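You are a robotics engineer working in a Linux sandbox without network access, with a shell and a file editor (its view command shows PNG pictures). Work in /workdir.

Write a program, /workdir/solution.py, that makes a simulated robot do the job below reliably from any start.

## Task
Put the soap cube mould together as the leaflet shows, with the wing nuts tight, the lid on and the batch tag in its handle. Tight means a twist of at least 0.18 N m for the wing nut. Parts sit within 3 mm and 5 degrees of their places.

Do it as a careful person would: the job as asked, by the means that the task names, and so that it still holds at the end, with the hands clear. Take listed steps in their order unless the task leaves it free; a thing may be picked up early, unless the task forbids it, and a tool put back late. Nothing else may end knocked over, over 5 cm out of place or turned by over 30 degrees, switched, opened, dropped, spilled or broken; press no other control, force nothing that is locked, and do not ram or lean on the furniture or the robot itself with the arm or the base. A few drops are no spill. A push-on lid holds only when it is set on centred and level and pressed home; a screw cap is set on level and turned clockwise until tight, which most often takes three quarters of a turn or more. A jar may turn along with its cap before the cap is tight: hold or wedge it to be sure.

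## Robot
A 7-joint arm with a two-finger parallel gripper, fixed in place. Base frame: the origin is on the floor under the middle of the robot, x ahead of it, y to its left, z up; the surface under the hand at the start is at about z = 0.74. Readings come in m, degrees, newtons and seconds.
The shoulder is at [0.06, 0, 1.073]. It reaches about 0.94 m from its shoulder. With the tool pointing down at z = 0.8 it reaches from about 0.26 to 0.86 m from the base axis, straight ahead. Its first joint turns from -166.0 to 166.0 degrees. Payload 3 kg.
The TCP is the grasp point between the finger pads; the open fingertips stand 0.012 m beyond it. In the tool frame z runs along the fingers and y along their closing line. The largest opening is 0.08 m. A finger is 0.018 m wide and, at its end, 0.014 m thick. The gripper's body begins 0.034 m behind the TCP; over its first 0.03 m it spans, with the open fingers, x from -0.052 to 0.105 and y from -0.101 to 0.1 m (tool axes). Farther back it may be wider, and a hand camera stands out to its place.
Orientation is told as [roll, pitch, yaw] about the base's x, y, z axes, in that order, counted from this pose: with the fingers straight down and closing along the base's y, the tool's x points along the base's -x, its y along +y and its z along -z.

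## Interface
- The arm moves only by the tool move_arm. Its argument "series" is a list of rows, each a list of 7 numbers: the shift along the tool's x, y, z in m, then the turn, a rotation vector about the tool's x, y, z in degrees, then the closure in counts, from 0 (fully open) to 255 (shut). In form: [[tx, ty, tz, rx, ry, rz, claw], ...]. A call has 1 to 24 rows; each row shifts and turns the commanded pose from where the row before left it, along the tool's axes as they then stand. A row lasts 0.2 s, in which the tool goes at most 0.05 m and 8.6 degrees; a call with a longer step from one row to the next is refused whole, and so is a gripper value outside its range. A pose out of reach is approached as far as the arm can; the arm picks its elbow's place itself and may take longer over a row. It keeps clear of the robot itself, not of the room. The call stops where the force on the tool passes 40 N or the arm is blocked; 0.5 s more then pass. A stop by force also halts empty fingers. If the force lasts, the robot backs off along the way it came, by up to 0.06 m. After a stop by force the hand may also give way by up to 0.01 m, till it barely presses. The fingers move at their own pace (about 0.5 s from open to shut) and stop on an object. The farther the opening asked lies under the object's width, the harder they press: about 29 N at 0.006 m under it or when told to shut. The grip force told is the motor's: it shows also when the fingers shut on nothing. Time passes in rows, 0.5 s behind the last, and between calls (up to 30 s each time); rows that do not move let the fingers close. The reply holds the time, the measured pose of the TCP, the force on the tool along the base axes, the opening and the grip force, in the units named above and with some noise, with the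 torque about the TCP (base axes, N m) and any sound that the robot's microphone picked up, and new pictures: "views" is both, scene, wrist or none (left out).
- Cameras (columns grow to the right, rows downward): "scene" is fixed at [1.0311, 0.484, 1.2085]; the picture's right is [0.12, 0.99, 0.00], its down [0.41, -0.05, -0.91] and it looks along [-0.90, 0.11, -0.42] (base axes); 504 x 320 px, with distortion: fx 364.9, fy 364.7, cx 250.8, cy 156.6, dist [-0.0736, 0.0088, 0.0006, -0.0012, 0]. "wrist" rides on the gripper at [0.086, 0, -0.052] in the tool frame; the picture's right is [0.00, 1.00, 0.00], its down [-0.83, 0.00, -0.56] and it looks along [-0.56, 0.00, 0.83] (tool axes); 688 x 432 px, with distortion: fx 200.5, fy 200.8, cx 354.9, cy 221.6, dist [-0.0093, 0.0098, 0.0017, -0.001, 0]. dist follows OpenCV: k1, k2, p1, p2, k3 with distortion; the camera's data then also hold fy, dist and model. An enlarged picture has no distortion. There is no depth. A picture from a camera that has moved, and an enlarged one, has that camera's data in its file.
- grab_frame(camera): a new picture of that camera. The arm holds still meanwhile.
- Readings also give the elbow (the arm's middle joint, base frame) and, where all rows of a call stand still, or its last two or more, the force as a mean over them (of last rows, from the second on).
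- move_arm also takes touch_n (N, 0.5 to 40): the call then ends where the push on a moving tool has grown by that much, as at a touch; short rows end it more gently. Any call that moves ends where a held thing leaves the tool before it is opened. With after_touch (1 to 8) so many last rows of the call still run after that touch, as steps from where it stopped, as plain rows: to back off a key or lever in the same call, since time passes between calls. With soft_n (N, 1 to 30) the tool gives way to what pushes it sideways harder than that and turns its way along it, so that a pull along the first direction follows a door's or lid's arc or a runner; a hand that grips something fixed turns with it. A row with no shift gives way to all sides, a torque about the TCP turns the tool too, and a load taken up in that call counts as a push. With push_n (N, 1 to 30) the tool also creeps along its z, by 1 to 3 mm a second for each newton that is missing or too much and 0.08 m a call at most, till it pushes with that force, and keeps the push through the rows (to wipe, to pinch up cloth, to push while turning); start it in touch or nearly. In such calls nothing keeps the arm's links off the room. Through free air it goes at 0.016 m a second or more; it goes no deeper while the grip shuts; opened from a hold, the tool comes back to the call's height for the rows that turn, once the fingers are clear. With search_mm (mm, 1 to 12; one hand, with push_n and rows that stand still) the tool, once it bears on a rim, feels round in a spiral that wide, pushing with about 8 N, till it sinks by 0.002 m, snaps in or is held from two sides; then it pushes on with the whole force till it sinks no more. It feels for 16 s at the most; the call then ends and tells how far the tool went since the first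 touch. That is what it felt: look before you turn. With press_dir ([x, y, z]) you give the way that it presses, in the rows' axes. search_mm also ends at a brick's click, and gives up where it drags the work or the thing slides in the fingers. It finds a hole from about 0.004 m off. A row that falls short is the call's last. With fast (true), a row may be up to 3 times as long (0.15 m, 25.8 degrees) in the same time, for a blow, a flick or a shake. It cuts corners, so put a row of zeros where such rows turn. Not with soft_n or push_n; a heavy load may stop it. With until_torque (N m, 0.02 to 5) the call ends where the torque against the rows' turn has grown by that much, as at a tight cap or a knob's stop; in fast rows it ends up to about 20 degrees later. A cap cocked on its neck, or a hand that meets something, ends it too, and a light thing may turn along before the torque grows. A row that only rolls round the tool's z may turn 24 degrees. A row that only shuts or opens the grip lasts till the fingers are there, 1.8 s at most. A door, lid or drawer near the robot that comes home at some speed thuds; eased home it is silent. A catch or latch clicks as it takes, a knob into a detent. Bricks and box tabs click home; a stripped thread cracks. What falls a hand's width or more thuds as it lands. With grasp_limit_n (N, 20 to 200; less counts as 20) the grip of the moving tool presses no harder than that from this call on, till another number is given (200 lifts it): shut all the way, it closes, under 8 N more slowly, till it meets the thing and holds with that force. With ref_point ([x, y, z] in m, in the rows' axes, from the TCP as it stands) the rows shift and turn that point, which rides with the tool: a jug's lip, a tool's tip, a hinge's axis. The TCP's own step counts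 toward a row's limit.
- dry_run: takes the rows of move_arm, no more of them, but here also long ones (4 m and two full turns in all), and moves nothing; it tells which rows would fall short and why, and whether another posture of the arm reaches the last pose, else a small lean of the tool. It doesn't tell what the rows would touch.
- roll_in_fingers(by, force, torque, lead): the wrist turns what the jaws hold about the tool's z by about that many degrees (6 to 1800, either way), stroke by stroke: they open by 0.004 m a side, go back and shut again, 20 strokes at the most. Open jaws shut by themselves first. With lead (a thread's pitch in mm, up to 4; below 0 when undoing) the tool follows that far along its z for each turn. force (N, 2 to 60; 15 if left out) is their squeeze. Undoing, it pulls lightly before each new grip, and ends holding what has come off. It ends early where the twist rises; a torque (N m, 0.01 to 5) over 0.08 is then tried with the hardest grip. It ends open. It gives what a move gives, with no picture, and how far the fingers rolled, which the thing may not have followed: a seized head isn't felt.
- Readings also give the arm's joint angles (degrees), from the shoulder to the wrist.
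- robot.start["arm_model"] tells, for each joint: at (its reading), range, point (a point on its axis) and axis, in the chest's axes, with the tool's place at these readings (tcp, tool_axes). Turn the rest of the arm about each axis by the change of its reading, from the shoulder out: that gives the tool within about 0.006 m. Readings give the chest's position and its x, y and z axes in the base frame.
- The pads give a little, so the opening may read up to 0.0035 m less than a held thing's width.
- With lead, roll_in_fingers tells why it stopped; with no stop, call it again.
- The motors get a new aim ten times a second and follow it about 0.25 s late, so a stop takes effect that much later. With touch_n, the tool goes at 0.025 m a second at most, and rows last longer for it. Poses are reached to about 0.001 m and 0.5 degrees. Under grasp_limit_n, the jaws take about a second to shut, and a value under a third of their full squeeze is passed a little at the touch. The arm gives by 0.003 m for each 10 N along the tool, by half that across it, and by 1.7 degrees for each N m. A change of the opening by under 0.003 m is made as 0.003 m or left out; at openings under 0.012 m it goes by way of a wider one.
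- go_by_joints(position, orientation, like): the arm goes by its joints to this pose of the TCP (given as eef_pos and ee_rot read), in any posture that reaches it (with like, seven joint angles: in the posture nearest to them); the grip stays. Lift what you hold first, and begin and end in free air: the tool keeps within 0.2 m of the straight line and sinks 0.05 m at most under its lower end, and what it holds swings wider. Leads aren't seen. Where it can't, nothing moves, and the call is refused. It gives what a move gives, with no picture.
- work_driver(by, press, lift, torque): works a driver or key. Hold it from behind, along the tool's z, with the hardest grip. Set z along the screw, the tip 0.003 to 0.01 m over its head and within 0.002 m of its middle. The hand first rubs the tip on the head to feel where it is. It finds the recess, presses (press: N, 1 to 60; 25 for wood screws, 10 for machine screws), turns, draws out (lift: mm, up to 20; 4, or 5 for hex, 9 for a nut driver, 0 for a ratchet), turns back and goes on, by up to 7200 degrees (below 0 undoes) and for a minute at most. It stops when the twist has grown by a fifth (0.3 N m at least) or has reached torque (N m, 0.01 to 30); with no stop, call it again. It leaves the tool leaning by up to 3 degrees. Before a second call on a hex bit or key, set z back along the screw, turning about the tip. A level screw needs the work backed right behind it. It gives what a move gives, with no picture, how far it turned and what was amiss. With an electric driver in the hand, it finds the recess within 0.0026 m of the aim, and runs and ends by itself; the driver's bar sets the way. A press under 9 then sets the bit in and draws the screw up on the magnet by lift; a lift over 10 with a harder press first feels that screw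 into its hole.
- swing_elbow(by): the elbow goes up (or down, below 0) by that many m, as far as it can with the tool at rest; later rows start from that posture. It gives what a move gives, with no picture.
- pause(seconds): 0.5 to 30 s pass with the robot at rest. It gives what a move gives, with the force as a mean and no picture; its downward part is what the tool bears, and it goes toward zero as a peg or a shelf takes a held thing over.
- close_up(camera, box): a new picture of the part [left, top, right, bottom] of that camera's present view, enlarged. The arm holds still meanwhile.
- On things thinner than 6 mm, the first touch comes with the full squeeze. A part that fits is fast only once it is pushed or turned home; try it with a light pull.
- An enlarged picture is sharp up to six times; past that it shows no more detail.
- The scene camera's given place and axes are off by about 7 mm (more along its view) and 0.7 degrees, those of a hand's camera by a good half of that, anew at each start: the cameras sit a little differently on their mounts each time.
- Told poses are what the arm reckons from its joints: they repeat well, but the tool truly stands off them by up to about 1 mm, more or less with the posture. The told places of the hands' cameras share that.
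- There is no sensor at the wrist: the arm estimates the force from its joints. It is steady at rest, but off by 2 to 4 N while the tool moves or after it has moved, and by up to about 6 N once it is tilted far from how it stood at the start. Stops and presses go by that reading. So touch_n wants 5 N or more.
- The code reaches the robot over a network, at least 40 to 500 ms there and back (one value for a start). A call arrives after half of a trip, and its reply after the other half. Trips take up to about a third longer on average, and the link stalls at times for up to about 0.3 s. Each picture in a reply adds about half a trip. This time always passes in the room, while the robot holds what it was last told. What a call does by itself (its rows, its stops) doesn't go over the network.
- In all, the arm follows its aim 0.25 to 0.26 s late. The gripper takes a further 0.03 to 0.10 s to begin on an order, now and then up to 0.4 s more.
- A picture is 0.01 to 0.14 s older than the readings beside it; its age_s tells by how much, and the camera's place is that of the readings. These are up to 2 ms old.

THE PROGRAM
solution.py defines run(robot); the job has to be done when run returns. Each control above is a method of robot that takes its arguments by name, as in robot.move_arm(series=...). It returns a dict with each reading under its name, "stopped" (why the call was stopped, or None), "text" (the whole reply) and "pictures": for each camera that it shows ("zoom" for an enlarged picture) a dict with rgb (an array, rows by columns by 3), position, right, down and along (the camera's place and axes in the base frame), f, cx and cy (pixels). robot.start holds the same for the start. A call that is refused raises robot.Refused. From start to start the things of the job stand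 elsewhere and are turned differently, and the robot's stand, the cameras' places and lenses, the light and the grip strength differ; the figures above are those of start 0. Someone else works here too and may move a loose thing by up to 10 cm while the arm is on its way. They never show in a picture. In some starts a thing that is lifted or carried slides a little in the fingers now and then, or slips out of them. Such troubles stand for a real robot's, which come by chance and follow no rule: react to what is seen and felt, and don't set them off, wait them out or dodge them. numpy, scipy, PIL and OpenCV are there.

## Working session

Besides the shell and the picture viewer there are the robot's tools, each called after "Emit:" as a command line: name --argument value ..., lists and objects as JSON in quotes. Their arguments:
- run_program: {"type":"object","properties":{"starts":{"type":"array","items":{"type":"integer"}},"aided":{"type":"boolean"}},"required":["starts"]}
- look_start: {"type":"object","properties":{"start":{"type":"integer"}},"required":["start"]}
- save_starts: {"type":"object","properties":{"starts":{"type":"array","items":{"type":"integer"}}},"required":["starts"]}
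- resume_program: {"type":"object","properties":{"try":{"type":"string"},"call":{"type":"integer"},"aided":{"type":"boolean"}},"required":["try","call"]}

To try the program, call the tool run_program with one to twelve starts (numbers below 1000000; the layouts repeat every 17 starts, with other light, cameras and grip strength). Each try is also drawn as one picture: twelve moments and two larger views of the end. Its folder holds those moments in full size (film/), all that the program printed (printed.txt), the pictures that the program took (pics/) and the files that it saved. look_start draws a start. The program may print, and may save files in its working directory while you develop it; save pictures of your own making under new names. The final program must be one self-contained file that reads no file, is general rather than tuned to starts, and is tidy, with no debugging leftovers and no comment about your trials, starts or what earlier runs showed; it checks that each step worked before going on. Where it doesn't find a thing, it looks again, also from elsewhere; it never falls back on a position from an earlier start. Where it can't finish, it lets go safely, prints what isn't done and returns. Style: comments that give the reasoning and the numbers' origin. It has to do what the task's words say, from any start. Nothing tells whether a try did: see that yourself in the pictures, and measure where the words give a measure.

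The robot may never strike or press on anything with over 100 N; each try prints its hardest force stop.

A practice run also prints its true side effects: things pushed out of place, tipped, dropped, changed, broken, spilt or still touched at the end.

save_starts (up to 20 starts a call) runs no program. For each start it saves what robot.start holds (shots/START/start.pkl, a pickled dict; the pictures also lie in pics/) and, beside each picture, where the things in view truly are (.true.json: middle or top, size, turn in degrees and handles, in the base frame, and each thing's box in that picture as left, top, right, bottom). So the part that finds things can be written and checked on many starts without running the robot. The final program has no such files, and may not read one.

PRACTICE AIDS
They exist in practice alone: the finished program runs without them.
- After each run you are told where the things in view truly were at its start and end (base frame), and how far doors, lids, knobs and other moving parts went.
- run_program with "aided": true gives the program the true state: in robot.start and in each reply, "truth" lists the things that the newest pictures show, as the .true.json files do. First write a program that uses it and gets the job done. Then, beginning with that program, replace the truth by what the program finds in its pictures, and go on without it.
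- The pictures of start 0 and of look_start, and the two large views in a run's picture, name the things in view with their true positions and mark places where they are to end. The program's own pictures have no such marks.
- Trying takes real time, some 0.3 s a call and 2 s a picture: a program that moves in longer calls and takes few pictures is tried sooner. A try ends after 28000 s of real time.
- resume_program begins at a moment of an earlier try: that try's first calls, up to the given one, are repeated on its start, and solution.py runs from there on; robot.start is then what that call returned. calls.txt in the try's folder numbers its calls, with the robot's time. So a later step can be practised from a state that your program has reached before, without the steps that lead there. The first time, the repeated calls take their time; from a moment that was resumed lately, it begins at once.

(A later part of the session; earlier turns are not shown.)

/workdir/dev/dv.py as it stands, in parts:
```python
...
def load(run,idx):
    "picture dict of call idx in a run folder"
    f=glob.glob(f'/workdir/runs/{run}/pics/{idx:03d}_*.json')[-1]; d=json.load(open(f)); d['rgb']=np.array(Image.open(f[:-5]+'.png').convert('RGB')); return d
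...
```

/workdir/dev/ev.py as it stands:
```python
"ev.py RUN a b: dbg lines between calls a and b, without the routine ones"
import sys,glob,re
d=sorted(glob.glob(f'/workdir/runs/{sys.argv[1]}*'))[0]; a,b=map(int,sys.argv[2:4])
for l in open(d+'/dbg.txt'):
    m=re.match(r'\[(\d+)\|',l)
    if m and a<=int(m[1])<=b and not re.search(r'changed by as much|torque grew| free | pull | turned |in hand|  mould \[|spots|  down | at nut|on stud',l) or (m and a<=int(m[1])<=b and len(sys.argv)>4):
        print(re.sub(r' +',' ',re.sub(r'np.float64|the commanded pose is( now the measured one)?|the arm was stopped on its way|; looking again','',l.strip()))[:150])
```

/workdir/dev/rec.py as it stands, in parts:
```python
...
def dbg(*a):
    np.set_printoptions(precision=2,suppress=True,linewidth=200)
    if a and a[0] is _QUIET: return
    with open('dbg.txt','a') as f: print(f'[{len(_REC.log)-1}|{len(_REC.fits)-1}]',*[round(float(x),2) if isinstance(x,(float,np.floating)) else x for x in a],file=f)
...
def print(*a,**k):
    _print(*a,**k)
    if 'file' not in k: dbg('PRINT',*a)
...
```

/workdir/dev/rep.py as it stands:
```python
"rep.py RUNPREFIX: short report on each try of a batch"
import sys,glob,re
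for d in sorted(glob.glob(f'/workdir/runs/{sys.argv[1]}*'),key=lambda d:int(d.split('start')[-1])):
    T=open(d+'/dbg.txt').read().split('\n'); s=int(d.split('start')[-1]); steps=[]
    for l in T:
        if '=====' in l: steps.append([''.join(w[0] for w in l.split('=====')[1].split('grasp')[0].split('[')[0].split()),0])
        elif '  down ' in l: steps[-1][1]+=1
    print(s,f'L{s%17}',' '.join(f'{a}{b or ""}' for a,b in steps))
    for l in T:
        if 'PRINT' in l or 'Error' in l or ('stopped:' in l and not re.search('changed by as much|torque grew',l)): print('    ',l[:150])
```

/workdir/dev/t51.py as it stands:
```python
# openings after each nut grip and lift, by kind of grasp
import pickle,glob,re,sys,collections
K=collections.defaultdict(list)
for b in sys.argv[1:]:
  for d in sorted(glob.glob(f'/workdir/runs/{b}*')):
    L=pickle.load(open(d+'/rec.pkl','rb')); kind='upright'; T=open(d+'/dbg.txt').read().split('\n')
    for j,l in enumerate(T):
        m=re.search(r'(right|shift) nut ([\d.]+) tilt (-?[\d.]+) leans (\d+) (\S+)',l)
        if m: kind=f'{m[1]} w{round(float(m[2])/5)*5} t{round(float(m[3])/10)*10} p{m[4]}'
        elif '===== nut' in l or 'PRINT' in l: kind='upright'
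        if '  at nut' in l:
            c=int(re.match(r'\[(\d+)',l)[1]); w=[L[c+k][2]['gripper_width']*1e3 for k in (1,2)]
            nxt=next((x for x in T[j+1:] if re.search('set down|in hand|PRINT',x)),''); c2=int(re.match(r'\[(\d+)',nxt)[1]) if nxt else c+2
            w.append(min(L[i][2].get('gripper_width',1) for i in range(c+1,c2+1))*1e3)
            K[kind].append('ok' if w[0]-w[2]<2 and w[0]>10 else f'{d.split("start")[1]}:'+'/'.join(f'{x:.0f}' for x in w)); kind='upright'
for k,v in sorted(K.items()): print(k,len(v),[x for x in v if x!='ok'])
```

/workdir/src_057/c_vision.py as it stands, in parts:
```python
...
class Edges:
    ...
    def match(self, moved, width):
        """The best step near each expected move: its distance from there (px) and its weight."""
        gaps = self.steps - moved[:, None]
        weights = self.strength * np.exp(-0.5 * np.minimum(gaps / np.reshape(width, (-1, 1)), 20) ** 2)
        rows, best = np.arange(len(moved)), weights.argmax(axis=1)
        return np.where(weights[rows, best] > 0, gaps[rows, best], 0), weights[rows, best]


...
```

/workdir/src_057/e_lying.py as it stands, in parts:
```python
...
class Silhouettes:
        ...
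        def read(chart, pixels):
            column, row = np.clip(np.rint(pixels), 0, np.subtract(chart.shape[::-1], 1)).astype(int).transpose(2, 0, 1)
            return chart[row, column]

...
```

Emit:
run_program --starts '[109,110,111,112,113,114,115,116,117,118,119,120]'

```text
start 109: the program ran to its end; ended at 1902 s after 936 calls; force stops 0; side effects: none; picture: runs/057_start109/film.png
truly, at the start (base frame, m): cube mould base middle [0.145, 0.729, 0.793], turned -2.0 degrees; long mould wall middle [-0.139, 0.635, 0.774], turned -2.0 degrees; short mould wall middle [0.497, 0.65, 0.774], turned -92.0 degrees; long divider middle [0.443, 0.797, 0.771], turned -2.0 degrees; clamp bar middle [0.139, 0.594, 0.762], turned 88.0 degrees; long mould wall middle [-0.141, 0.58, 0.774], turned 178.0 degrees; short mould wall middle [0.542, 0.648, 0.774], turned 88.0 degrees; long divider middle [0.441, 0.755, 0.771], turned -2.0 degrees; clamp bar middle [0.137, 0.532, 0.762], turned 88.0 degrees; short divider middle [0.327, 0.657, 0.771], turned 88.0 degrees; short divider middle [0.368, 0.655, 0.771], turned 88.0 degrees; short divider middle [0.409, 0.653, 0.771], turned 88.0 degrees; short divider middle [0.45, 0.652, 0.771], turned 88.0 degrees; mould lid middle [-0.18, 0.781, 0.767], turned -94.0 degrees; batch tag middle [0.507, 0.534, 0.774], turned -2.0 degrees; wing nut middle [0.287, 0.494, 0.758], turned 55.0 degrees
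truly, at the end (base frame, m): cube mould base middle [0.144, 0.725, 0.793], turned -3.0 degrees; long mould wall middle [0.147, 0.795, 0.794], turned -3.0 degrees; short mould wall middle [0.249, 0.72, 0.794], turned -93.0 degrees; long divider middle [0.142, 0.705, 0.791], turned -3.0 degrees; clamp bar middle [0.268, 0.718, 0.824], turned -3.0 degrees; long mould wall middle [0.14, 0.655, 0.794], turned 177.0 degrees; short mould wall middle [0.037, 0.731, 0.794], turned 87.0 degrees; long divider middle [0.144, 0.746, 0.791], turned -3.0 degrees; clamp bar middle [0.02, 0.731, 0.824], turned 177.0 degrees; short divider middle [0.082, 0.729, 0.791], turned -93.0 degrees; short divider middle [0.123, 0.726, 0.791], turned -93.0 degrees; short divider middle [0.163, 0.725, 0.791], turned 87.0 degrees; short divider middle [0.204, 0.723, 0.791], turned 87.0 degrees; mould lid middle [0.144, 0.725, 0.832], turned 177.0 degrees; batch tag middle [0.144, 0.726, 0.861], turned -3.0 degrees; wing nut middle [0.272, 0.788, 0.838], turned 46.0 degrees
a wing nut is not where it was; looking again
real s 3147 cpu 371

start 110: the program ran to its end; ended at 1903 s after 1037 calls; force stops 0; side effects: none; picture: runs/057_start110/film.png
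truly, at the start (base frame, m): cube mould base middle [0.1, 0.706, 0.793], turned 0.0 degrees; long mould wall middle [-0.18, 0.6, 0.774], turned 0.0 degrees; short mould wall middle [0.455, 0.642, 0.774], turned -90.0 degrees; long divider middle [0.394, 0.787, 0.771], turned 0.0 degrees; clamp bar middle [0.1, 0.571, 0.762], turned 90.0 degrees; long mould wall middle [-0.137, 0.505, 0.774], turned -179.0 degrees; short mould wall middle [0.5, 0.642, 0.774], turned 90.0 degrees; long divider middle [0.395, 0.745, 0.771], turned 0.0 degrees; clamp bar middle [0.1, 0.509, 0.762], turned 90.0 degrees; short divider middle [0.285, 0.642, 0.771], turned 90.0 degrees; short divider middle [0.326, 0.642, 0.771], turned 90.0 degrees; short divider middle [0.367, 0.642, 0.771], turned 90.0 degrees; short divider middle [0.408, 0.642, 0.771], turned 90.0 degrees; mould lid middle [-0.182, 0.752, 0.767], turned 90.0 degrees; batch tag middle [0.47, 0.527, 0.774], turned 0.0 degrees; wing nut middle [0.237, 0.586, 0.758], turned 98.0 degrees
truly, at the end (base frame, m): cube mould base middle [0.099, 0.707, 0.793], turned 0.0 degrees; long mould wall middle [0.098, 0.777, 0.794], turned 0.0 degrees; short mould wall middle [0.204, 0.709, 0.794], turned -90.0 degrees; long divider middle [0.099, 0.687, 0.791], turned 0.0 degrees; clamp bar middle [0.223, 0.707, 0.824], turned 0.0 degrees; long mould wall middle [0.099, 0.637, 0.794], turned -180.0 degrees; short mould wall middle [-0.007, 0.707, 0.794], turned 90.0 degrees; long divider middle [0.098, 0.728, 0.791], turned 1.0 degrees; clamp bar middle [-0.026, 0.706, 0.824], turned -180.0 degrees; short divider middle [0.037, 0.708, 0.791], turned -90.0 degrees; short divider middle [0.078, 0.708, 0.791], turned 90.0 degrees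; short divider middle [0.119, 0.708, 0.791], turned 90.0 degrees; short divider middle [0.159, 0.708, 0.791], turned 90.0 degrees; mould lid middle [0.098, 0.706, 0.832], turned 0.0 degrees; batch tag middle [0.098, 0.706, 0.861], turned 1.0 degrees; wing nut middle [-0.026, 0.776, 0.838], turned -173.0 degrees
the fingers missed the wing nut; looking again
the arm was stopped on its way: a row fell short; looking again
real s 3348 cpu 447

start 111: the program ran to its end; ended at 1942 s after 965 calls; force stops 0; side effects: none; picture: runs/057_start111/film.png
truly, at the start (base frame, m): cube mould base middle [0.411, 0.601, 0.793], turned -45.0 degrees; long mould wall middle [0.139, 0.724, 0.774], turned -45.0 degrees; short mould wall middle [0.617, 0.304, 0.774], turned -135.0 degrees; long divider middle [0.677, 0.449, 0.771], turned -45.0 degrees; clamp bar middle [0.316, 0.505, 0.762], turned 45.0 degrees; long mould wall middle [0.1, 0.685, 0.774], turned 135.0 degrees; short mould wall middle [0.649, 0.272, 0.774], turned 45.0 degrees; long divider middle [0.647, 0.419, 0.771], turned -45.0 degrees; clamp bar middle [0.272, 0.461, 0.762], turned 45.0 degrees; short divider middle [0.496, 0.424, 0.771], turned 45.0 degrees; short divider middle [0.525, 0.395, 0.771], turned 45.0 degrees; short divider middle [0.554, 0.366, 0.771], turned 45.0 degrees; short divider middle [0.583, 0.337, 0.771], turned 45.0 degrees; mould lid middle [0.237, 0.827, 0.767], turned -47.0 degrees; batch tag middle [0.546, 0.212, 0.774], turned -45.0 degrees; wing nut middle [0.165, 0.527, 0.758], turned -106.0 degrees
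truly, at the end (base frame, m): cube mould base middle [0.411, 0.601, 0.793], turned -45.0 degrees; long mould wall middle [0.461, 0.651, 0.794], turned -45.0 degrees; short mould wall middle [0.486, 0.526, 0.794], turned -135.0 degrees; long divider middle [0.397, 0.587, 0.791], turned -45.0 degrees; clamp bar middle [0.499, 0.513, 0.824], turned -45.0 degrees; long mould wall middle [0.361, 0.552, 0.794], turned 135.0 degrees; short mould wall middle [0.337, 0.676, 0.794], turned 45.0 degrees; long divider middle [0.426, 0.616, 0.791], turned -45.0 degrees; clamp bar middle [0.323, 0.689, 0.824], turned 135.0 degrees; short divider middle [0.369, 0.644, 0.791], turned -135.0 degrees; short divider middle [0.397, 0.616, 0.791], turned -135.0 degrees; short divider middle [0.425, 0.587, 0.791], turned 45.0 degrees; short divider middle [0.454, 0.558, 0.791], turned 45.0 degrees; mould lid middle [0.412, 0.6, 0.832], turned -45.0 degrees; batch tag middle [0.411, 0.6, 0.861], turned -45.0 degrees; wing nut middle [0.549, 0.563, 0.838], turned -37.0 degrees
a wing nut is not where it was; looking again
real s 3215 cpu 378

start 112: the program ran to its end; ended at 2209 s after 1151 calls; force stops 0; side effects: none; picture: runs/057_start112/film.png
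truly, at the start (base frame, m): cube mould base middle [0.154, 0.721, 0.793], turned 0.0 degrees; long mould wall middle [-0.125, 0.615, 0.774], turned 0.0 degrees; short mould wall middle [0.509, 0.658, 0.774], turned -90.0 degrees; long divider middle [0.449, 0.802, 0.771], turned 0.0 degrees; clamp bar middle [0.155, 0.586, 0.762], turned 90.0 degrees; long mould wall middle [-0.161, 0.526, 0.774], turned 24.0 degrees; short mould wall middle [0.555, 0.658, 0.774], turned 90.0 degrees; long divider middle [0.449, 0.76, 0.771], turned 0.0 degrees; clamp bar middle [0.155, 0.524, 0.762], turned 90.0 degrees; short divider middle [0.34, 0.657, 0.771], turned 90.0 degrees; short divider middle [0.381, 0.657, 0.771], turned 90.0 degrees; short divider middle [0.422, 0.657, 0.771], turned 90.0 degrees; short divider middle [0.463, 0.657, 0.771], turned 90.0 degrees; mould lid middle [-0.187, 0.769, 0.767], turned 107.0 degrees; batch tag middle [0.525, 0.543, 0.774], turned 0.0 degrees; wing nut middle [0.421, 0.476, 0.747], turned -7.0 degrees
truly, at the end (base frame, m): cube mould base middle [0.154, 0.718, 0.793], turned 0.0 degrees; long mould wall middle [0.155, 0.789, 0.794], turned 0.0 degrees; short mould wall middle [0.26, 0.719, 0.794], turned -90.0 degrees; long divider middle [0.154, 0.699, 0.791], turned 0.0 degrees; clamp bar middle [0.279, 0.718, 0.824], turned 0.0 degrees; long mould wall middle [0.154, 0.649, 0.794], turned 180.0 degrees; short mould wall middle [0.049, 0.721, 0.794], turned 90.0 degrees; long divider middle [0.155, 0.74, 0.791], turned 0.0 degrees; clamp bar middle [0.03, 0.719, 0.824], turned 180.0 degrees; short divider middle [0.093, 0.72, 0.791], turned -91.0 degrees; short divider middle [0.134, 0.719, 0.791], turned 89.0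 degrees; short divider middle [0.175, 0.719, 0.791], turned 89.0 degrees; short divider middle [0.216, 0.719, 0.791], turned 89.0 degrees; mould lid middle [0.154, 0.717, 0.832], turned 180.0 degrees; batch tag middle [0.153, 0.718, 0.861], turned 0.0 degrees; wing nut middle [0.278, 0.648, 0.838], turned -26.0 degrees
the arm was stopped on its way: stopped in row 5: the held thing left the tool; the commanded pose is now the measured one; looking again
the batch tag is not where it was; looking again
the batch tag would not go in; looking again
real s 4015 cpu 400

start 113: the program ran to its end; ended at 1668 s after 845 calls; force stops 0; side effects: none; picture: runs/057_start113/film.png
truly, at the start (base frame, m): cube mould base middle [0.2, 0.614, 0.793], turned 0.0 degrees; long mould wall middle [-0.079, 0.507, 0.774], turned 0.0 degrees; short mould wall middle [0.555, 0.552, 0.774], turned -90.0 degrees; long divider middle [0.494, 0.697, 0.771], turned 0.0 degrees; clamp bar middle [0.201, 0.479, 0.762], turned 90.0 degrees; long mould wall middle [-0.079, 0.452, 0.774], turned -180.0 degrees; short mould wall middle [0.601, 0.553, 0.774], turned 90.0 degrees; long divider middle [0.495, 0.655, 0.771], turned 0.0 degrees; clamp bar middle [0.202, 0.417, 0.762], turned 90.0 degrees; short divider middle [0.386, 0.551, 0.771], turned 90.0 degrees; short divider middle [0.427, 0.551, 0.771], turned 90.0 degrees; short divider middle [0.468, 0.552, 0.771], turned 90.0 degrees; short divider middle [0.509, 0.552, 0.771], turned 90.0 degrees; mould lid middle [-0.112, 0.677, 0.767], turned -92.0 degrees; batch tag middle [0.572, 0.437, 0.774], turned 0.0 degrees; wing nut middle [0.337, 0.44, 0.758], turned 90.0 degrees
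truly, at the end (base frame, m): cube mould base middle [0.2, 0.615, 0.793], turned 0.0 degrees; long mould wall middle [0.2, 0.685, 0.794], turned 0.0 degrees; short mould wall middle [0.306, 0.616, 0.794], turned -90.0 degrees; long divider middle [0.2, 0.595, 0.791], turned 0.0 degrees; clamp bar middle [0.324, 0.615, 0.824], turned 0.0 degrees; long mould wall middle [0.2, 0.544, 0.794], turned -180.0 degrees; short mould wall middle [0.095, 0.616, 0.794], turned 90.0 degrees; long divider middle [0.2, 0.636, 0.791], turned 0.0 degrees; clamp bar middle [0.075, 0.614, 0.824], turned -180.0 degrees; short divider middle [0.139, 0.615, 0.791], turned -90.0 degrees; short divider middle [0.179, 0.615, 0.791], turned 90.0 degrees; short divider middle [0.22, 0.615, 0.791], turned 90.0 degrees; short divider middle [0.261, 0.616, 0.791], turned 90.0 degrees; mould lid middle [0.199, 0.615, 0.832], turned -180.0 degrees; batch tag middle [0.2, 0.615, 0.861], turned 0.0 degrees; wing nut middle [0.325, 0.545, 0.838], turned -37.0 degrees
real s 2913 cpu 286

start 114: the program ran to its end; ended at 2009 s after 1033 calls; force stops 0; side effects: none; picture: runs/057_start114/film.png
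truly, at the start (base frame, m): cube mould base middle [0.215, 0.62, 0.793], turned 0.0 degrees; long mould wall middle [-0.065, 0.515, 0.774], turned 0.0 degrees; short mould wall middle [0.57, 0.555, 0.774], turned -90.0 degrees; long divider middle [0.51, 0.7, 0.771], turned 0.0 degrees; clamp bar middle [0.215, 0.485, 0.762], turned 90.0 degrees; long mould wall middle [-0.151, 0.42, 0.774], turned 4.0 degrees; short mould wall middle [0.615, 0.555, 0.774], turned 90.0 degrees; long divider middle [0.51, 0.658, 0.771], turned 0.0 degrees; clamp bar middle [0.215, 0.423, 0.762], turned 90.0 degrees; short divider middle [0.4, 0.555, 0.771], turned 90.0 degrees; short divider middle [0.441, 0.555, 0.771], turned 90.0 degrees; short divider middle [0.482, 0.555, 0.771], turned 90.0 degrees; short divider middle [0.523, 0.555, 0.771], turned 90.0 degrees; mould lid middle [-0.097, 0.665, 0.767], turned -158.0 degrees; batch tag middle [0.585, 0.44, 0.774], turned 0.0 degrees; wing nut middle [0.355, 0.405, 0.758], turned -128.0 degrees
truly, at the end (base frame, m): cube mould base middle [0.215, 0.62, 0.793], turned 0.0 degrees; long mould wall middle [0.215, 0.689, 0.794], turned 0.0 degrees; short mould wall middle [0.321, 0.62, 0.794], turned -90.0 degrees; long divider middle [0.215, 0.599, 0.791], turned 0.0 degrees; clamp bar middle [0.339, 0.619, 0.824], turned 0.0 degrees; long mould wall middle [0.214, 0.55, 0.794], turned 180.0 degrees; short mould wall middle [0.109, 0.62, 0.794], turned 90.0 degrees; long divider middle [0.215, 0.64, 0.791], turned 0.0 degrees; clamp bar middle [0.09, 0.62, 0.824], turned 180.0 degrees; short divider middle [0.154, 0.62, 0.791], turned 90.0 degrees; short divider middle [0.194, 0.62, 0.791], turned 90.0 degrees; short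 divider middle [0.235, 0.62, 0.791], turned 90.0 degrees; short divider middle [0.276, 0.62, 0.791], turned 90.0 degrees; mould lid middle [0.215, 0.62, 0.832], turned 180.0 degrees; batch tag middle [0.215, 0.62, 0.861], turned 180.0 degrees; wing nut middle [0.34, 0.689, 0.838], turned -40.0 degrees
the arm found no way to a pose; looking again
the arm was stopped on its way: the held thing left the tool; the commanded pose is now the measured one; looking again
real s 3431 cpu 437

start 115: the program ran to its end; ended at 1778 s after 983 calls; force stops 0; side effects: none; picture: runs/057_start115/film.png
truly, at the start (base frame, m): cube mould base middle [0.165, 0.72, 0.793], turned 0.0 degrees; long mould wall middle [-0.115, 0.615, 0.774], turned 0.0 degrees; short mould wall middle [0.52, 0.655, 0.774], turned -90.0 degrees; long divider middle [0.46, 0.8, 0.771], turned 0.0 degrees; clamp bar middle [0.165, 0.585, 0.762], turned 90.0 degrees; long mould wall middle [-0.19, 0.533, 0.774], turned 12.0 degrees; short mould wall middle [0.565, 0.655, 0.774], turned 90.0 degrees; long divider middle [0.46, 0.758, 0.771], turned 0.0 degrees; clamp bar middle [0.165, 0.523, 0.762], turned 90.0 degrees; short divider middle [0.35, 0.655, 0.771], turned 90.0 degrees; short divider middle [0.391, 0.655, 0.771], turned 90.0 degrees; short divider middle [0.432, 0.655, 0.771], turned 90.0 degrees; short divider middle [0.473, 0.655, 0.771], turned 90.0 degrees; mould lid middle [-0.134, 0.735, 0.767], turned -9.0 degrees; batch tag middle [0.535, 0.54, 0.774], turned 0.0 degrees; wing nut middle [0.296, 0.479, 0.751], turned -116.0 degrees
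truly, at the end (base frame, m): cube mould base middle [0.165, 0.715, 0.793], turned 0.0 degrees; long mould wall middle [0.165, 0.786, 0.794], turned 0.0 degrees; short mould wall middle [0.271, 0.717, 0.794], turned -90.0 degrees; long divider middle [0.165, 0.696, 0.791], turned 0.0 degrees; clamp bar middle [0.289, 0.715, 0.824], turned 0.0 degrees; long mould wall middle [0.165, 0.646, 0.794], turned 180.0 degrees; short mould wall middle [0.059, 0.717, 0.794], turned 90.0 degrees; long divider middle [0.165, 0.737, 0.791], turned 0.0 degrees; clamp bar middle [0.04, 0.716, 0.824], turned 180.0 degrees; short divider middle [0.104, 0.716, 0.791], turned -90.0 degrees; short divider middle [0.144, 0.716, 0.791], turned -90.0 degrees; short divider middle [0.186, 0.717, 0.791], turned 90.0 degrees; short divider middle [0.226, 0.717, 0.791], turned 90.0 degrees; mould lid middle [0.165, 0.715, 0.832], turned 0.0 degrees; batch tag middle [0.165, 0.716, 0.861], turned 0.0 degrees; wing nut middle [0.289, 0.645, 0.838], turned -19.0 degrees
the clamp bar is not where it was; looking again
the fingers missed the lid; looking again
real s 3174 cpu 346

start 116: the program ran to its end; ended at 1782 s after 988 calls; force stops 0; side effects: none; picture: runs/057_start116/film.png
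truly, at the start (base frame, m): cube mould base middle [0.165, 0.72, 0.793], turned 0.0 degrees; long mould wall middle [-0.115, 0.615, 0.774], turned 0.0 degrees; short mould wall middle [0.52, 0.655, 0.774], turned -90.0 degrees; long divider middle [0.46, 0.8, 0.771], turned 0.0 degrees; clamp bar middle [0.165, 0.585, 0.762], turned 90.0 degrees; long mould wall middle [-0.115, 0.56, 0.774], turned 180.0 degrees; short mould wall middle [0.565, 0.655, 0.774], turned 90.0 degrees; long divider middle [0.46, 0.758, 0.771], turned 0.0 degrees; clamp bar middle [0.165, 0.523, 0.762], turned 90.0 degrees; short divider middle [0.35, 0.655, 0.771], turned 90.0 degrees; short divider middle [0.391, 0.655, 0.771], turned 90.0 degrees; short divider middle [0.432, 0.655, 0.771], turned 90.0 degrees; short divider middle [0.473, 0.655, 0.771], turned 90.0 degrees; mould lid middle [-0.19, 0.776, 0.767], turned 131.0 degrees; batch tag middle [0.535, 0.54, 0.774], turned 0.0 degrees; wing nut middle [0.3, 0.545, 0.758], turned 90.0 degrees
truly, at the end (base frame, m): cube mould base middle [0.165, 0.715, 0.793], turned -1.0 degrees; long mould wall middle [0.166, 0.785, 0.794], turned -1.0 degrees; short mould wall middle [0.272, 0.713, 0.794], turned -91.0 degrees; long divider middle [0.165, 0.695, 0.791], turned -1.0 degrees; clamp bar middle [0.29, 0.713, 0.824], turned -1.0 degrees; long mould wall middle [0.165, 0.646, 0.794], turned 179.0 degrees; short mould wall middle [0.06, 0.717, 0.794], turned 89.0 degrees; long divider middle [0.166, 0.736, 0.791], turned -1.0 degrees; clamp bar middle [0.04, 0.716, 0.824], turned 179.0 degrees; short divider middle [0.105, 0.717, 0.791], turned -91.0 degrees; short divider middle [0.146, 0.716, 0.791], turned -91.0 degrees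; short divider middle [0.186, 0.716, 0.791], turned 89.0 degrees; short divider middle [0.226, 0.715, 0.791], turned 89.0 degrees; mould lid middle [0.165, 0.715, 0.832], turned 179.0 degrees; batch tag middle [0.165, 0.715, 0.861], turned -1.0 degrees; wing nut middle [0.04, 0.647, 0.838], turned 176.0 degrees
the batch tag is not where it was; looking again
real s 3058 cpu 354

start 117: the program ran to its end; ended at 1572 s after 840 calls; force stops 0; side effects: none; picture: runs/057_start117/film.png
truly, at the start (base frame, m): cube mould base middle [0.107, 0.63, 0.793], turned 0.0 degrees; long mould wall middle [-0.27, 0.539, 0.774], turned -177.0 degrees; short mould wall middle [0.462, 0.565, 0.774], turned -90.0 degrees; long divider middle [0.402, 0.71, 0.771], turned 0.0 degrees; clamp bar middle [0.107, 0.495, 0.762], turned 90.0 degrees; long mould wall middle [-0.173, 0.47, 0.774], turned 180.0 degrees; short mould wall middle [0.507, 0.565, 0.774], turned 90.0 degrees; long divider middle [0.402, 0.668, 0.771], turned 0.0 degrees; clamp bar middle [0.107, 0.433, 0.762], turned 90.0 degrees; short divider middle [0.292, 0.565, 0.771], turned 90.0 degrees; short divider middle [0.333, 0.565, 0.771], turned 90.0 degrees; short divider middle [0.374, 0.565, 0.771], turned 90.0 degrees; short divider middle [0.415, 0.565, 0.771], turned 90.0 degrees; mould lid middle [-0.245, 0.724, 0.767], turned -48.0 degrees; batch tag middle [0.477, 0.45, 0.774], turned 0.0 degrees; wing nut middle [0.291, 0.407, 0.758], turned -127.0 degrees
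truly, at the end (base frame, m): cube mould base middle [0.107, 0.63, 0.793], turned 0.0 degrees; long mould wall middle [0.107, 0.56, 0.794], turned 180.0 degrees; short mould wall middle [0.213, 0.63, 0.794], turned -90.0 degrees; long divider middle [0.107, 0.61, 0.791], turned 0.0 degrees; clamp bar middle [0.232, 0.629, 0.824], turned 0.0 degrees; long mould wall middle [0.108, 0.7, 0.794], turned 0.0 degrees; short mould wall middle [0.002, 0.63, 0.794], turned 90.0 degrees; long divider middle [0.108, 0.651, 0.791], turned 0.0 degrees; clamp bar middle [-0.017, 0.63, 0.824], turned 180.0 degrees; short divider middle [0.047, 0.63, 0.791], turned 90.0 degrees; short divider middle [0.087, 0.63, 0.791], turned 90.0 degrees; short divider middle [0.127, 0.63, 0.791], turned 90.0 degrees; short divider middle [0.169, 0.63, 0.791], turned 89.0 degrees; mould lid middle [0.108, 0.63, 0.832], turned 0.0 degrees; batch tag middle [0.108, 0.631, 0.861], turned 0.0 degrees; wing nut middle [-0.017, 0.7, 0.838], turned 3.0 degrees
a wing nut has not met its stud; looking again
real s 2763 cpu 288

start 118: the program ran to its end; ended at 1766 s after 978 calls; force stops 0; side effects: none; picture: runs/057_start118/film.png
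truly, at the start (base frame, m): cube mould base middle [0.215, 0.67, 0.793], turned 0.0 degrees; long mould wall middle [-0.151, 0.554, 0.774], turned -3.0 degrees; short mould wall middle [0.57, 0.605, 0.774], turned -90.0 degrees; long divider middle [0.51, 0.75, 0.771], turned 0.0 degrees; clamp bar middle [0.215, 0.535, 0.762], turned 90.0 degrees; long mould wall middle [-0.149, 0.477, 0.774], turned -10.0 degrees; short mould wall middle [0.615, 0.605, 0.774], turned 90.0 degrees; long divider middle [0.51, 0.708, 0.771], turned 0.0 degrees; clamp bar middle [0.215, 0.473, 0.762], turned 90.0 degrees; short divider middle [0.4, 0.605, 0.771], turned 90.0 degrees; short divider middle [0.441, 0.605, 0.771], turned 90.0 degrees; short divider middle [0.482, 0.605, 0.771], turned 90.0 degrees; short divider middle [0.523, 0.605, 0.771], turned 90.0 degrees; mould lid middle [-0.14, 0.731, 0.767], turned -53.0 degrees; batch tag middle [0.585, 0.49, 0.774], turned 0.0 degrees; wing nut middle [0.641, 0.42, 0.747], turned 5.0 degrees
truly, at the end (base frame, m): cube mould base middle [0.216, 0.67, 0.793], turned 0.0 degrees; long mould wall middle [0.216, 0.74, 0.794], turned 0.0 degrees; short mould wall middle [0.322, 0.67, 0.794], turned -90.0 degrees; long divider middle [0.215, 0.65, 0.791], turned 0.0 degrees; clamp bar middle [0.34, 0.669, 0.824], turned 0.0 degrees; long mould wall middle [0.216, 0.599, 0.794], turned 180.0 degrees; short mould wall middle [0.11, 0.671, 0.794], turned 90.0 degrees; long divider middle [0.215, 0.691, 0.791], turned 0.0 degrees; clamp bar middle [0.091, 0.67, 0.824], turned 0.0 degrees; short divider middle [0.154, 0.671, 0.791], turned -90.0 degrees; short divider middle [0.195, 0.671, 0.791], turned -90.0 degrees; short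 divider middle [0.236, 0.67, 0.791], turned 90.0 degrees; short divider middle [0.276, 0.669, 0.791], turned 90.0 degrees; mould lid middle [0.216, 0.67, 0.832], turned 0.0 degrees; batch tag middle [0.216, 0.671, 0.861], turned 0.0 degrees; wing nut middle [0.34, 0.599, 0.838], turned -26.0 degrees
real s 3121 cpu 356

start 119: the program ran to its end; ended at 1515 s after 862 calls; force stops 0; side effects: none; picture: runs/057_start119/film.png
truly, at the start (base frame, m): cube mould base middle [0.165, 0.67, 0.793], turned 0.0 degrees; long mould wall middle [-0.115, 0.565, 0.774], turned 0.0 degrees; short mould wall middle [0.52, 0.605, 0.774], turned -90.0 degrees; long divider middle [0.46, 0.75, 0.771], turned 0.0 degrees; clamp bar middle [0.165, 0.535, 0.762], turned 90.0 degrees; long mould wall middle [-0.115, 0.51, 0.774], turned 180.0 degrees; short mould wall middle [0.565, 0.605, 0.774], turned 90.0 degrees; long divider middle [0.46, 0.708, 0.771], turned 0.0 degrees; clamp bar middle [0.165, 0.473, 0.762], turned 90.0 degrees; short divider middle [0.35, 0.605, 0.771], turned 90.0 degrees; short divider middle [0.391, 0.605, 0.771], turned 90.0 degrees; short divider middle [0.432, 0.605, 0.771], turned 90.0 degrees; short divider middle [0.473, 0.605, 0.771], turned 90.0 degrees; mould lid middle [-0.167, 0.719, 0.767], turned 18.0 degrees; batch tag middle [0.535, 0.49, 0.774], turned 0.0 degrees; wing nut middle [0.452, 0.469, 0.758], turned 166.0 degrees
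truly, at the end (base frame, m): cube mould base middle [0.165, 0.669, 0.793], turned -1.0 degrees; long mould wall middle [0.166, 0.739, 0.794], turned -1.0 degrees; short mould wall middle [0.271, 0.668, 0.794], turned -90.0 degrees; long divider middle [0.165, 0.649, 0.791], turned -1.0 degrees; clamp bar middle [0.29, 0.667, 0.824], turned 0.0 degrees; long mould wall middle [0.165, 0.599, 0.794], turned 179.0 degrees; short mould wall middle [0.059, 0.671, 0.794], turned 89.0 degrees; long divider middle [0.165, 0.69, 0.791], turned -1.0 degrees; clamp bar middle [0.04, 0.67, 0.824], turned 0.0 degrees; short divider middle [0.104, 0.67, 0.791], turned -91.0 degrees; short divider middle [0.145, 0.67, 0.791], turned 89.0 degrees; short divider middle [0.185, 0.669, 0.791], turned 89.0 degrees; short divider middle [0.227, 0.668, 0.791], turned 89.0 degrees; mould lid middle [0.166, 0.668, 0.832], turned -1.0 degrees; batch tag middle [0.166, 0.669, 0.861], turned 0.0 degrees; wing nut middle [0.041, 0.74, 0.838], turned -7.0 degrees
real s 2770 cpu 286

start 120: the program ran to its end; ended at 1688 s after 859 calls; force stops 0; side effects: none; picture: runs/057_start120/film.png
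truly, at the start (base frame, m): cube mould base middle [0.16, 0.622, 0.793], turned 0.0 degrees; long mould wall middle [-0.158, 0.519, 0.774], turned -3.0 degrees; short mould wall middle [0.515, 0.558, 0.774], turned -90.0 degrees; long divider middle [0.455, 0.703, 0.771], turned 0.0 degrees; clamp bar middle [0.16, 0.487, 0.762], turned 90.0 degrees; long mould wall middle [-0.097, 0.415, 0.774], turned -8.0 degrees; short mould wall middle [0.56, 0.558, 0.774], turned 90.0 degrees; long divider middle [0.455, 0.661, 0.771], turned 0.0 degrees; clamp bar middle [0.16, 0.425, 0.762], turned 90.0 degrees; short divider middle [0.345, 0.557, 0.771], turned 90.0 degrees; short divider middle [0.386, 0.557, 0.771], turned 90.0 degrees; short divider middle [0.427, 0.557, 0.771], turned 90.0 degrees; short divider middle [0.468, 0.558, 0.771], turned 90.0 degrees; mould lid middle [-0.13, 0.685, 0.767], turned -8.0 degrees; batch tag middle [0.53, 0.443, 0.774], turned 0.0 degrees; wing nut middle [0.347, 0.442, 0.758], turned -175.0 degrees
truly, at the end (base frame, m): cube mould base middle [0.16, 0.623, 0.793], turned 0.0 degrees; long mould wall middle [0.16, 0.693, 0.794], turned 0.0 degrees; short mould wall middle [0.267, 0.624, 0.794], turned -90.0 degrees; long divider middle [0.16, 0.603, 0.791], turned 0.0 degrees; clamp bar middle [0.285, 0.622, 0.824], turned 0.0 degrees; long mould wall middle [0.16, 0.552, 0.794], turned -180.0 degrees; short mould wall middle [0.055, 0.622, 0.794], turned 90.0 degrees; long divider middle [0.16, 0.644, 0.791], turned 0.0 degrees; clamp bar middle [0.035, 0.623, 0.824], turned 0.0 degrees; short divider middle [0.1, 0.623, 0.791], turned 90.0 degrees; short divider middle [0.139, 0.624, 0.791], turned -90.0 degrees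; short divider middle [0.181, 0.623, 0.791], turned 90.0 degrees; short divider middle [0.221, 0.623, 0.791], turned 90.0 degrees; mould lid middle [0.16, 0.623, 0.832], turned 0.0 degrees; batch tag middle [0.16, 0.623, 0.861], turned 0.0 degrees; wing nut middle [0.035, 0.552, 0.838], turned 89.0 degrees
real s 2915 cpu 287
```

```bash
cd /workdir; python3 dev/rep.py 057 2>&1 | cut -c1-220; python3 dev/t51.py 057; for d in runs/057*; do echo $d $(grep -c "tight True" $d/dbg.txt) $(grep "tight" $d/dbg.txt | sed -E 's/.*tight (\w+) stroke ([0-9]+).*\[.* (-?[0-9.]+) *\] \[.*/\1:\2:\3/' | tr '\n' ' '); done
```

```text
109 L7 mr-006 lw2 lw3 sw2 sw2 ld2 ld3 sd2 sd2 sd2 sd2 cb1 cb1 n n n n n l1 bt2
     [421|246] PRINT a wing nut is not where it was; looking again
     [936|646] PRINT real s 3147 cpu 371
110 L8 mr-006 lw3 lw2 sw2 sw2 ld2 ld2 sd2 sd2 sd2 sd2 cb1 cb1 n n n n n n l1 bt2
     [536|297]    stopped: stopped in row 14: the arm was blocked (arm near the robot's body); th [ 2.4  0.7 -1.2] [-0.06  0.25  0.06] 31.7
     [642|371] PRINT the fingers missed the wing nut; looking again
     [832|554]    stopped: a row fell short [ 1.9  1.  -0.1] [-0.04  0.08  0.06] 40.4
     [832|554] PRINT the arm was stopped on its way: a row fell short; looking again
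     [1037|712] PRINT real s 3348 cpu 447
111 L9 mr-006 lw3 lw2 sw2 sw2 ld2 ld2 sd2 sd2 sd2 sd2 cb1 cb1 n n n n n l1 bt3
     [622|371] PRINT a wing nut is not where it was; looking again
     [965|648] PRINT real s 3215 cpu 378
112 L10 mr-006 lw2 lw3 sw sw2 sw2 ld2 ld2 sd2 sd2 sd2 sd2 cb1 cb1 acb1 n n n n l1 bt bt26 bt2
     [122|58]    stopped: stopped in row 5: the held thing left the tool; the commanded pose is  [1.1 1.3 1.1] [-0.13  0.2  -0.06] 0.0
     [122|58] PRINT the arm was stopped on its way: stopped in row 5: the held thing left the tool; the commanded pose is now the measured one; looking aga
     [570|370]    stopped: stopped in row 1: the held thing left the tool; the commanded pose is  [-0.1  1.1  1.4] [-0.09  0.07 -0.19] 20.3
     [572|370]    stopped: stopped in row 3: the held thing left the tool; the commanded pose is  [ 1.3  0.4 -0.1] [-0.1   0.34 -0.14] 20.3
     [934|605] PRINT the batch tag is not where it was; looking again
     [1087|687] PRINT the batch tag would not go in; looking again
     [1151|715] PRINT real s 4015 cpu 400
113 L11 mr-006 lw2 lw2 sw2 sw2 ld2 ld2 sd2 sd2 sd2 sd2 cb1 cb1 n n n n l1 bt2
     [845|486] PRINT real s 2913 cpu 286
114 L12 mr-006 lw2 lw2 sw2 sw2 ld2 ld2 sd2 sd2 sd2 sd2 cb1 cb1 n n n n n l1 bt lobtofTsT bt2
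     [752|445] PRINT the arm found no way to a pose; looking again
     [940|587]    stopped: the held thing left the tool; the commanded pose is now the measured o [-7.   8.4  1.9] [-0.67 -0.53  0.1 ] 0.0
     [940|587] PRINT the arm was stopped on its way: the held thing left the tool; the commanded pose is now the measured one; looking again
     [1033|631] PRINT real s 3431 cpu 437
115 L13 mr-006 lw3 lw3 sw2 sw2 ld2 ld4 sd2 sd2 sd2 sd2 cb cb1 cb1 n n n n l l1 bt2
     [348|137] PRINT the clamp bar is not where it was; looking again
     [896|532] PRINT the fingers missed the lid; looking again
     [983|569] PRINT real s 3174 cpu 346
116 L14 mr-006 lw3 lw3 sw2 sw2 ld2 ld3 sd2 sd2 sd2 sd2 cb1 cb1 n n n n l1 bt bt2
     [930|559] PRINT the batch tag is not where it was; looking again
     [988|595] PRINT real s 3058 cpu 354
117 L15 mr-006 lw2 lw2 sw2 sw2 ld2 ld2 sd2 sd2 sd2 sd2 cb1 cb1 n n n n l1 bt2
     [436|246] PRINT a wing nut has not met its stud; looking again
     [840|494] PRINT real s 2763 cpu 288
118 L16 mr-006 lw3 lw2 sw2 sw2 ld2 ld2 sd2 sd2 sd2 sd2 cb1 acb1 cb1 n n n n l1 bt2
     [978|594] PRINT real s 3121 cpu 356
119 L0 mr-006 lw3 lw3 sw2 sw2 ld2 ld2 sd2 sd2 sd2 sd2 cb1 cb1 n n n n l1 bt2
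     [862|490] PRINT real s 2770 cpu 286
120 L1 mr-006 lw2 lw3 sw2 sw2 ld2 ld2 sd2 sd2 sd2 sd2 cb1 cb2 n n n n l1 bt2
     [859|490] PRINT real s 2915 cpu 287
right w15 t-40 p0 2 []
right w15 t0 p0 5 []
right w15 t0 p25 1 []
right w15 t20 p5 1 []
right w30 t-10 p0 1 []
right w30 t-40 p0 1 []
right w30 t10 p5 1 []
right w30 t100 p20 1 ['118:31/31/15']
right w30 t100 p25 2 []
right w30 t100 p35 1 []
right w30 t90 p20 1 ['118:31/31/15']
right w30 t90 p25 1 []
right w35 t-120 p0 3 []
right w35 t-120 p15 1 []
right w35 t0 p0 3 []
right w35 t0 p15 1 []
right w35 t0 p5 1 []
shift w15 t-20 p40 1 ['114:2/2/2']
shift w20 t-30 p40 1 ['114:3/3/3']
shift w20 t0 p20 1 ['110:0/0/0']
shift w30 t-100 p0 1 []
upright 48 []
runs/057_start109 4 True:12:-0.06 True:10:-0.15 True:10:-0.03 True:10:0.41
runs/057_start110 4 True:10:0.47 True:10:0.77 True:10:0.27 True:10:-0.03
runs/057_start111 4 True:10:0.21 True:10:-0.09 True:10:0.65 True:10:-0.11
runs/057_start112 4 True:12:0.06 True:10:-0.1 True:10:-0.15 True:10:-0.06
runs/057_start113 4 True:10:0.32 True:10:0.46 True:10:-0.07 True:10:0.54
runs/057_start114 4 True:10:0.63 True:10:0.16 True:10:0.26 True:10:0.04
runs/057_start115 4 True:12:0.05 True:10:0.8 True:10:0.69 True:10:0.29
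runs/057_start116 4 True:12:0.2 True:10:0.22 True:10:0.22 True:11:0.56
runs/057_start117 4 True:12:0.05 True:10:0.08 True:10:0.4 True:10:0.48
runs/057_start118 4 True:10:0.18 True:10:0.79 True:10:0.76 True:10:0.37
runs/057_start119 4 True:10:0.12 True:10:-0.01 True:10:0.08 True:10:0.56
runs/057_start120 4 True:10:0.16 True:11:0.11 True:10:0.82 True:10:0.11
```

```bash
cd /workdir && grep -E "free|tight|turn has|twist" runs/057_start109/dbg.txt runs/057_start112/dbg.txt | cut -d: -f2- | cut -c1-170; python3 - <<'EOF'
import pickle,re
L=pickle.load(open('/workdir/runs/057_start109/rec.pkl','rb'))
T=open('/workdir/runs/057_start109/dbg.txt').read().split('\n')
c=[int(re.match(r'\[(\d+)',l)[1]) for l in T if 'tight True' in l][0]
for i in range(c-2,c+2): print(i,L[i][0],{k:(v if k!='series' else (len(v),v[0][5])) for k,v in L[i][1].items()},'|',L[i][2]['stopped'],L[i][2]['wrist_torque'],L[i][2]['ee_rot'])
print(L[c][2]['text'][:700])
EOF
```

```text
[561|403]   free [-0.04 -0.11 -0.02] -159.4
[562|403]   tight True stroke 12 lean 4 [-0.12  0.06 -0.06] [-0.6 -0.4  2.8] -171.5 22.1
[652|454]   free [-0.12 -0.1  -0.06] 151.0
[653|454]   tight True stroke 10 lean 0 [ 0.   -0.11 -0.15] [-0.4 -1.   2.2] 137.8 21.7
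[765|530]   free [ 0.05 -0.36 -0.03] 150.0
[766|530]   tight True stroke 10 lean 0 [ 0.14 -0.33 -0.03] [-3.3 -1.6  1.7] 136.7 21.2
[878|606]   free [-0.08 -0.26  0.03] 134.8
[879|606]   tight True stroke 10 lean 0 [-0.31  0.05  0.41] [-0.2  0.4  0.6] 117.9 19.4
[570|370]   free [-0.09  0.07 -0.19] -160.4
[571|370]   tight True stroke 12 lean 4 [-0.1   0.05  0.06] [-1.2  0.6  1.8] -171.1 22.1
[661|421]   free [-0.03  0.14 -0.18] 148.9
[662|421]   tight True stroke 10 lean 0 [-0.17  0.01 -0.1 ] [-0.1  1.7  0.1] 136.4 22.9
[780|497]   free [ 0.02  0.16 -0.16] 152.1
[781|497]   tight True stroke 10 lean 0 [-0.1   0.05 -0.15] [0.4 1.5 0.9] 137.0 23.9
[899|573]   free [-0.07 -0.05 -0.08] 122.9
[900|573]   tight True stroke 10 lean 0 [ 0.    0.16 -0.06] [-0.5  1.   1.4] 111.5 29.9
560 move_arm {'series': (24, 3.9622641509433962), 'until_torque': 0.4} | stopped in row 15: the torque grew by the amount asked; the commanded pose is now the measured one [-0.13, -0.19, 0.26] [-3.7, 1.7, -168.8]
561 move_arm {'series': (1, -10.0)} | None [-0.04, -0.11, -0.02] [-3.2, 2.0, -159.4]
562 move_arm {'series': (24, 1.5), 'until_torque': 0.4} | stopped in row 10: the torque grew by the amount asked; the commanded pose is now the measured one [-0.12, 0.06, -0.06] [-3.8, 1.6, -171.5]
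563 move_arm {'series': (3, -7.999999999999998)} | None [-0.11, -0.02, -0.16] [-3.3, 2.0, -163.8]
t: 1057.0
eef_pos: [0.2719, 0.7883, 0.8531]
ee_rot: [-3.8, 1.6, -171.5]
wrist_force: [-0.6, -0.4, 2.8]
wrist_torque: [-0.12, 0.06, -0.06]
gripper_width: 0.0221
gripper_force: 0.1
joint angles: [67.5, 70.4, 18.3, 40.7, -18.6, 66.7, -108.4]
elbow: [0.1601, 0.3092, 1.105]
joints allow a turn about the tool's z of: [240.0, -100.0]
chest position: [-0.0001, -0.0001, 1.0729]
chest axes: [[1.0, 0.0, 0.0], [0.0, 1.0, 0.0], [0.0, 0.0, 1.0]]
stopped in row 10: the torque grew by the amount asked; the commanded pose is now the measured one
```

```bash
cd /workdir && python3 dev/ev.py 057_start112 934 1110 | grep -v "mould \[" | cut -c1-170 | head -70
```

```text
[934|605] part [-1.38 -1.14 -0.12 2.63 0.01 0.07] 0.79 0.57 53
[934|605] PRINT the batch tag is not where it was
[938|612] mould again [-0.38 0.26 1.19 0.16 -0.03 -0.02] [(0.59), (0.27), (0.23), (0.18), (0.16), (0.24), (0.21)]
[942|614] in seat [-0.56 -0.5 10.38 0.1 11.04 0.52] 0.44
[960|615] mat [ 0.39 0.08 -0. -0. 0. -0.01]
[970|617] mat [-0.19 0.59 -0. 0. -0. 0.08]
[970|633] measured batch tag near [523.67 535.23 774.41] at [523.74 536.97 774.44] tilt 6.2 yaw -179.89 fallen True 0.8
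[970|633] survey 6 views, missing []
[970|633] ===== batch tag grasp 0 0 0 48.0 yaw -180 way 180.0 fallen t 1927.0
[977|633] lifted 1.8 [-1.5 0.4 1.3] [-0.22 -0.02 -0.23]
[1087|687] PRINT the batch tag would not go in
[1097|694] mould again [-0.47 0.05 0.7 0.18 0.04 0.01] [(0.58), (0.27), (0.19), (0.25), (0.18), (0.2), (0.19)]
[1101|696] in seat [-1.52 -0.11 5.03 0.49 5.54 0.35] 0.41
```

```bash
cd /workdir && cat > dev/t55.py <<'EOF'
# twist readings round each nut's last stop
import pickle,re,glob,sys
for b in sys.argv[1:]:
  for d in sorted(glob.glob(f'/workdir/runs/{b}*')):
    L=pickle.load(open(d+'/rec.pkl','rb')); T=open(d+'/dbg.txt').read().split('\n'); out=[]
    for c in [int(re.match(r'\[(\d+)',l)[1]) for l in T if 'tight True' in l]:
        a,f,t=(L[i][2] for i in (c-2,c-1,c)); z=lambda r:r['wrist_torque'][2]; y=lambda r:r['ee_rot'][2]
        out.append(f"{z(a)-z(f):5.2f} {z(t)-z(f):5.2f} d{(y(a)-y(t)+180)%360-180:4.1f} w{a['gripper_width']*1e3:.0f}/{t['gripper_width']*1e3:.0f}"+('' if 'torque' in t['stopped'] else '!!'))
    print(d[-3:],' | '.join(out))
EOF
python3 dev/t55.py 057; ls dev/x_*
```

```text
109  0.28 -0.04 d 2.7 w19/22 |  0.23 -0.09 d 3.4 w19/22 |  0.25  0.00 d 3.7 w18/21 | -0.01  0.38 d 6.7 w21/19
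110  0.01  0.32 d 6.8 w21/19 |  0.43  0.69 d 1.3 w19/17 |  0.15  0.21 d 6.9 w21/18 |  0.57 -0.16 d 4.9 w17/22
111  0.09  0.31 d 7.6 w21/19 | -0.03 -0.06 d14.1 w20/20 |  0.00  0.62 d13.9 w20/16 |  0.32 -0.03 d 4.2 w18/20
112  0.15  0.25 d 1.0 w22/22 |  0.13  0.08 d 3.0 w19/23 |  0.08  0.01 d 5.6 w18/24 |  0.20  0.02 d 1.9 w20/30
113  0.04  0.40 d12.8 w20/19 | -0.03  0.50 d 9.0 w20/18 |  0.29  0.06 d 2.0 w20/19 |  0.11  0.73 d 6.4 w22/19
114  0.30  0.50 d 9.9 w15/16 |  0.31  0.14 d 2.9 w19/20 |  0.20  0.19 d 5.8 w19/20 |  0.17 -0.08 d 3.1 w19/20
115  0.21 -0.08 d 4.3 w18/21 |  0.33  0.57 d 1.3 w20/18 | -0.11  0.46 d14.8 w19/17 |  0.00  0.18 d 9.4 w20/19
116 -0.10 -0.03 d 6.3 w27/24 |  0.13 -0.04 d 4.2 w18/23 |  0.15  0.04 d 5.7 w18/20 |  0.43  0.46 d 6.4 w17/17
117  0.26  0.08 d 4.8 w18/20 |  0.00  0.14 d 7.8 w20/19 | -0.07  0.37 d 6.6 w21/20 | -0.02  0.56 d 7.6 w20/18
118  0.24  0.03 d 4.3 w19/24 |  0.07  0.58 d 3.7 w20/19 |  0.48  0.65 d 4.7 w17/19 |  0.22  0.28 d 8.0 w18/18
119  0.24  0.08 d 3.8 w19/20 |  0.16 -0.09 d 1.9 w20/30 |  0.15  0.02 d12.9 w18/23 | -0.08  0.35 d 9.7 w20/18
120  0.28  0.04 d 2.1 w19/24 |  0.10  0.04 d 6.5 w21/20 |  0.50  0.72 d 6.0 w16/17 | -0.11  0.00 d 7.6 w21/20
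dev/x_aided.py
dev/x_boot.py
dev/x_coll.py
dev/x_data.py
dev/x_drift.py
dev/x_drop.py
dev/x_fly.py
dev/x_inject.py
dev/x_mast.py
dev/x_n.py
dev/x_prec.py
dev/x_side.py
dev/x_survey.py
dev/x_t.py
dev/x_t1.py
dev/x_wall.py
```

```bash
cd /workdir && ls runs | grep "^026"; cat runs/026*/dbg.txt | cut -c1-150 | head -50; cat dev/x_n.py | head -40; cat dev/x_t.py | head -40
```

```text
026_start19
[64|-1] PRINT 2/1.9 T-0.06/-0.06 w20.2 | 4/3.8 T-0.06/-0.06 w20.2 | 6/5.6 T-0.01/-0.01 w20.2 | 8/7.9 T-0.03/-0.03 w20.2 | 10/9.7 T-0.16/-0.15 w20.2 | 
[64|-1] PRINT real s 185 cpu 1
def run(robot):
    arm,bench,todo=boot(robot); todo=todo[:2]
    try: work(arm,bench,todo)
    except Trouble as e: print('Stopped',e,len(todo))
    let_go(arm)
def run(robot):
    arm=Arm(robot); bench=Bench(arm); bench.find_base(); bench.calibrate(); bench.survey()
    _pk.dump((arm.mount,arm.room_camera,bench.base,[(p.shape.name,p.place,p.seat) for p in bench.built],[(p.shape.name,p.place) for p in bench.loose]),open('state.pkl','wb'))
    N=NutFitter(arm,bench)
    N.ground=Ground(bench.look_round(), bench.mat @ FIELD_MIDDLE, FIELD, bench.white, bench.around())
    spots=[p for p in N.ground.spots if apply(inv(bench.base),p)[1]<-.1][:4]
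    for p in spots:
        q=apply(inv(bench.base),p)
        if q[1]>-.228 and q[0]<.43: continue
        try:
            nut=N.measure(p)
            for k in range(2):
                if nut is None or tilt_of(nut.place)<5: break
                s=N.stand_up(nut); N.ground.bare=N.ground.bare[np.linalg.norm(N.ground.bare-s,axis=1)>.06]
                nut=N.measure(s)
        except Trouble as e: dbg('TROUBLE',e); arm.jaws(.05)
```

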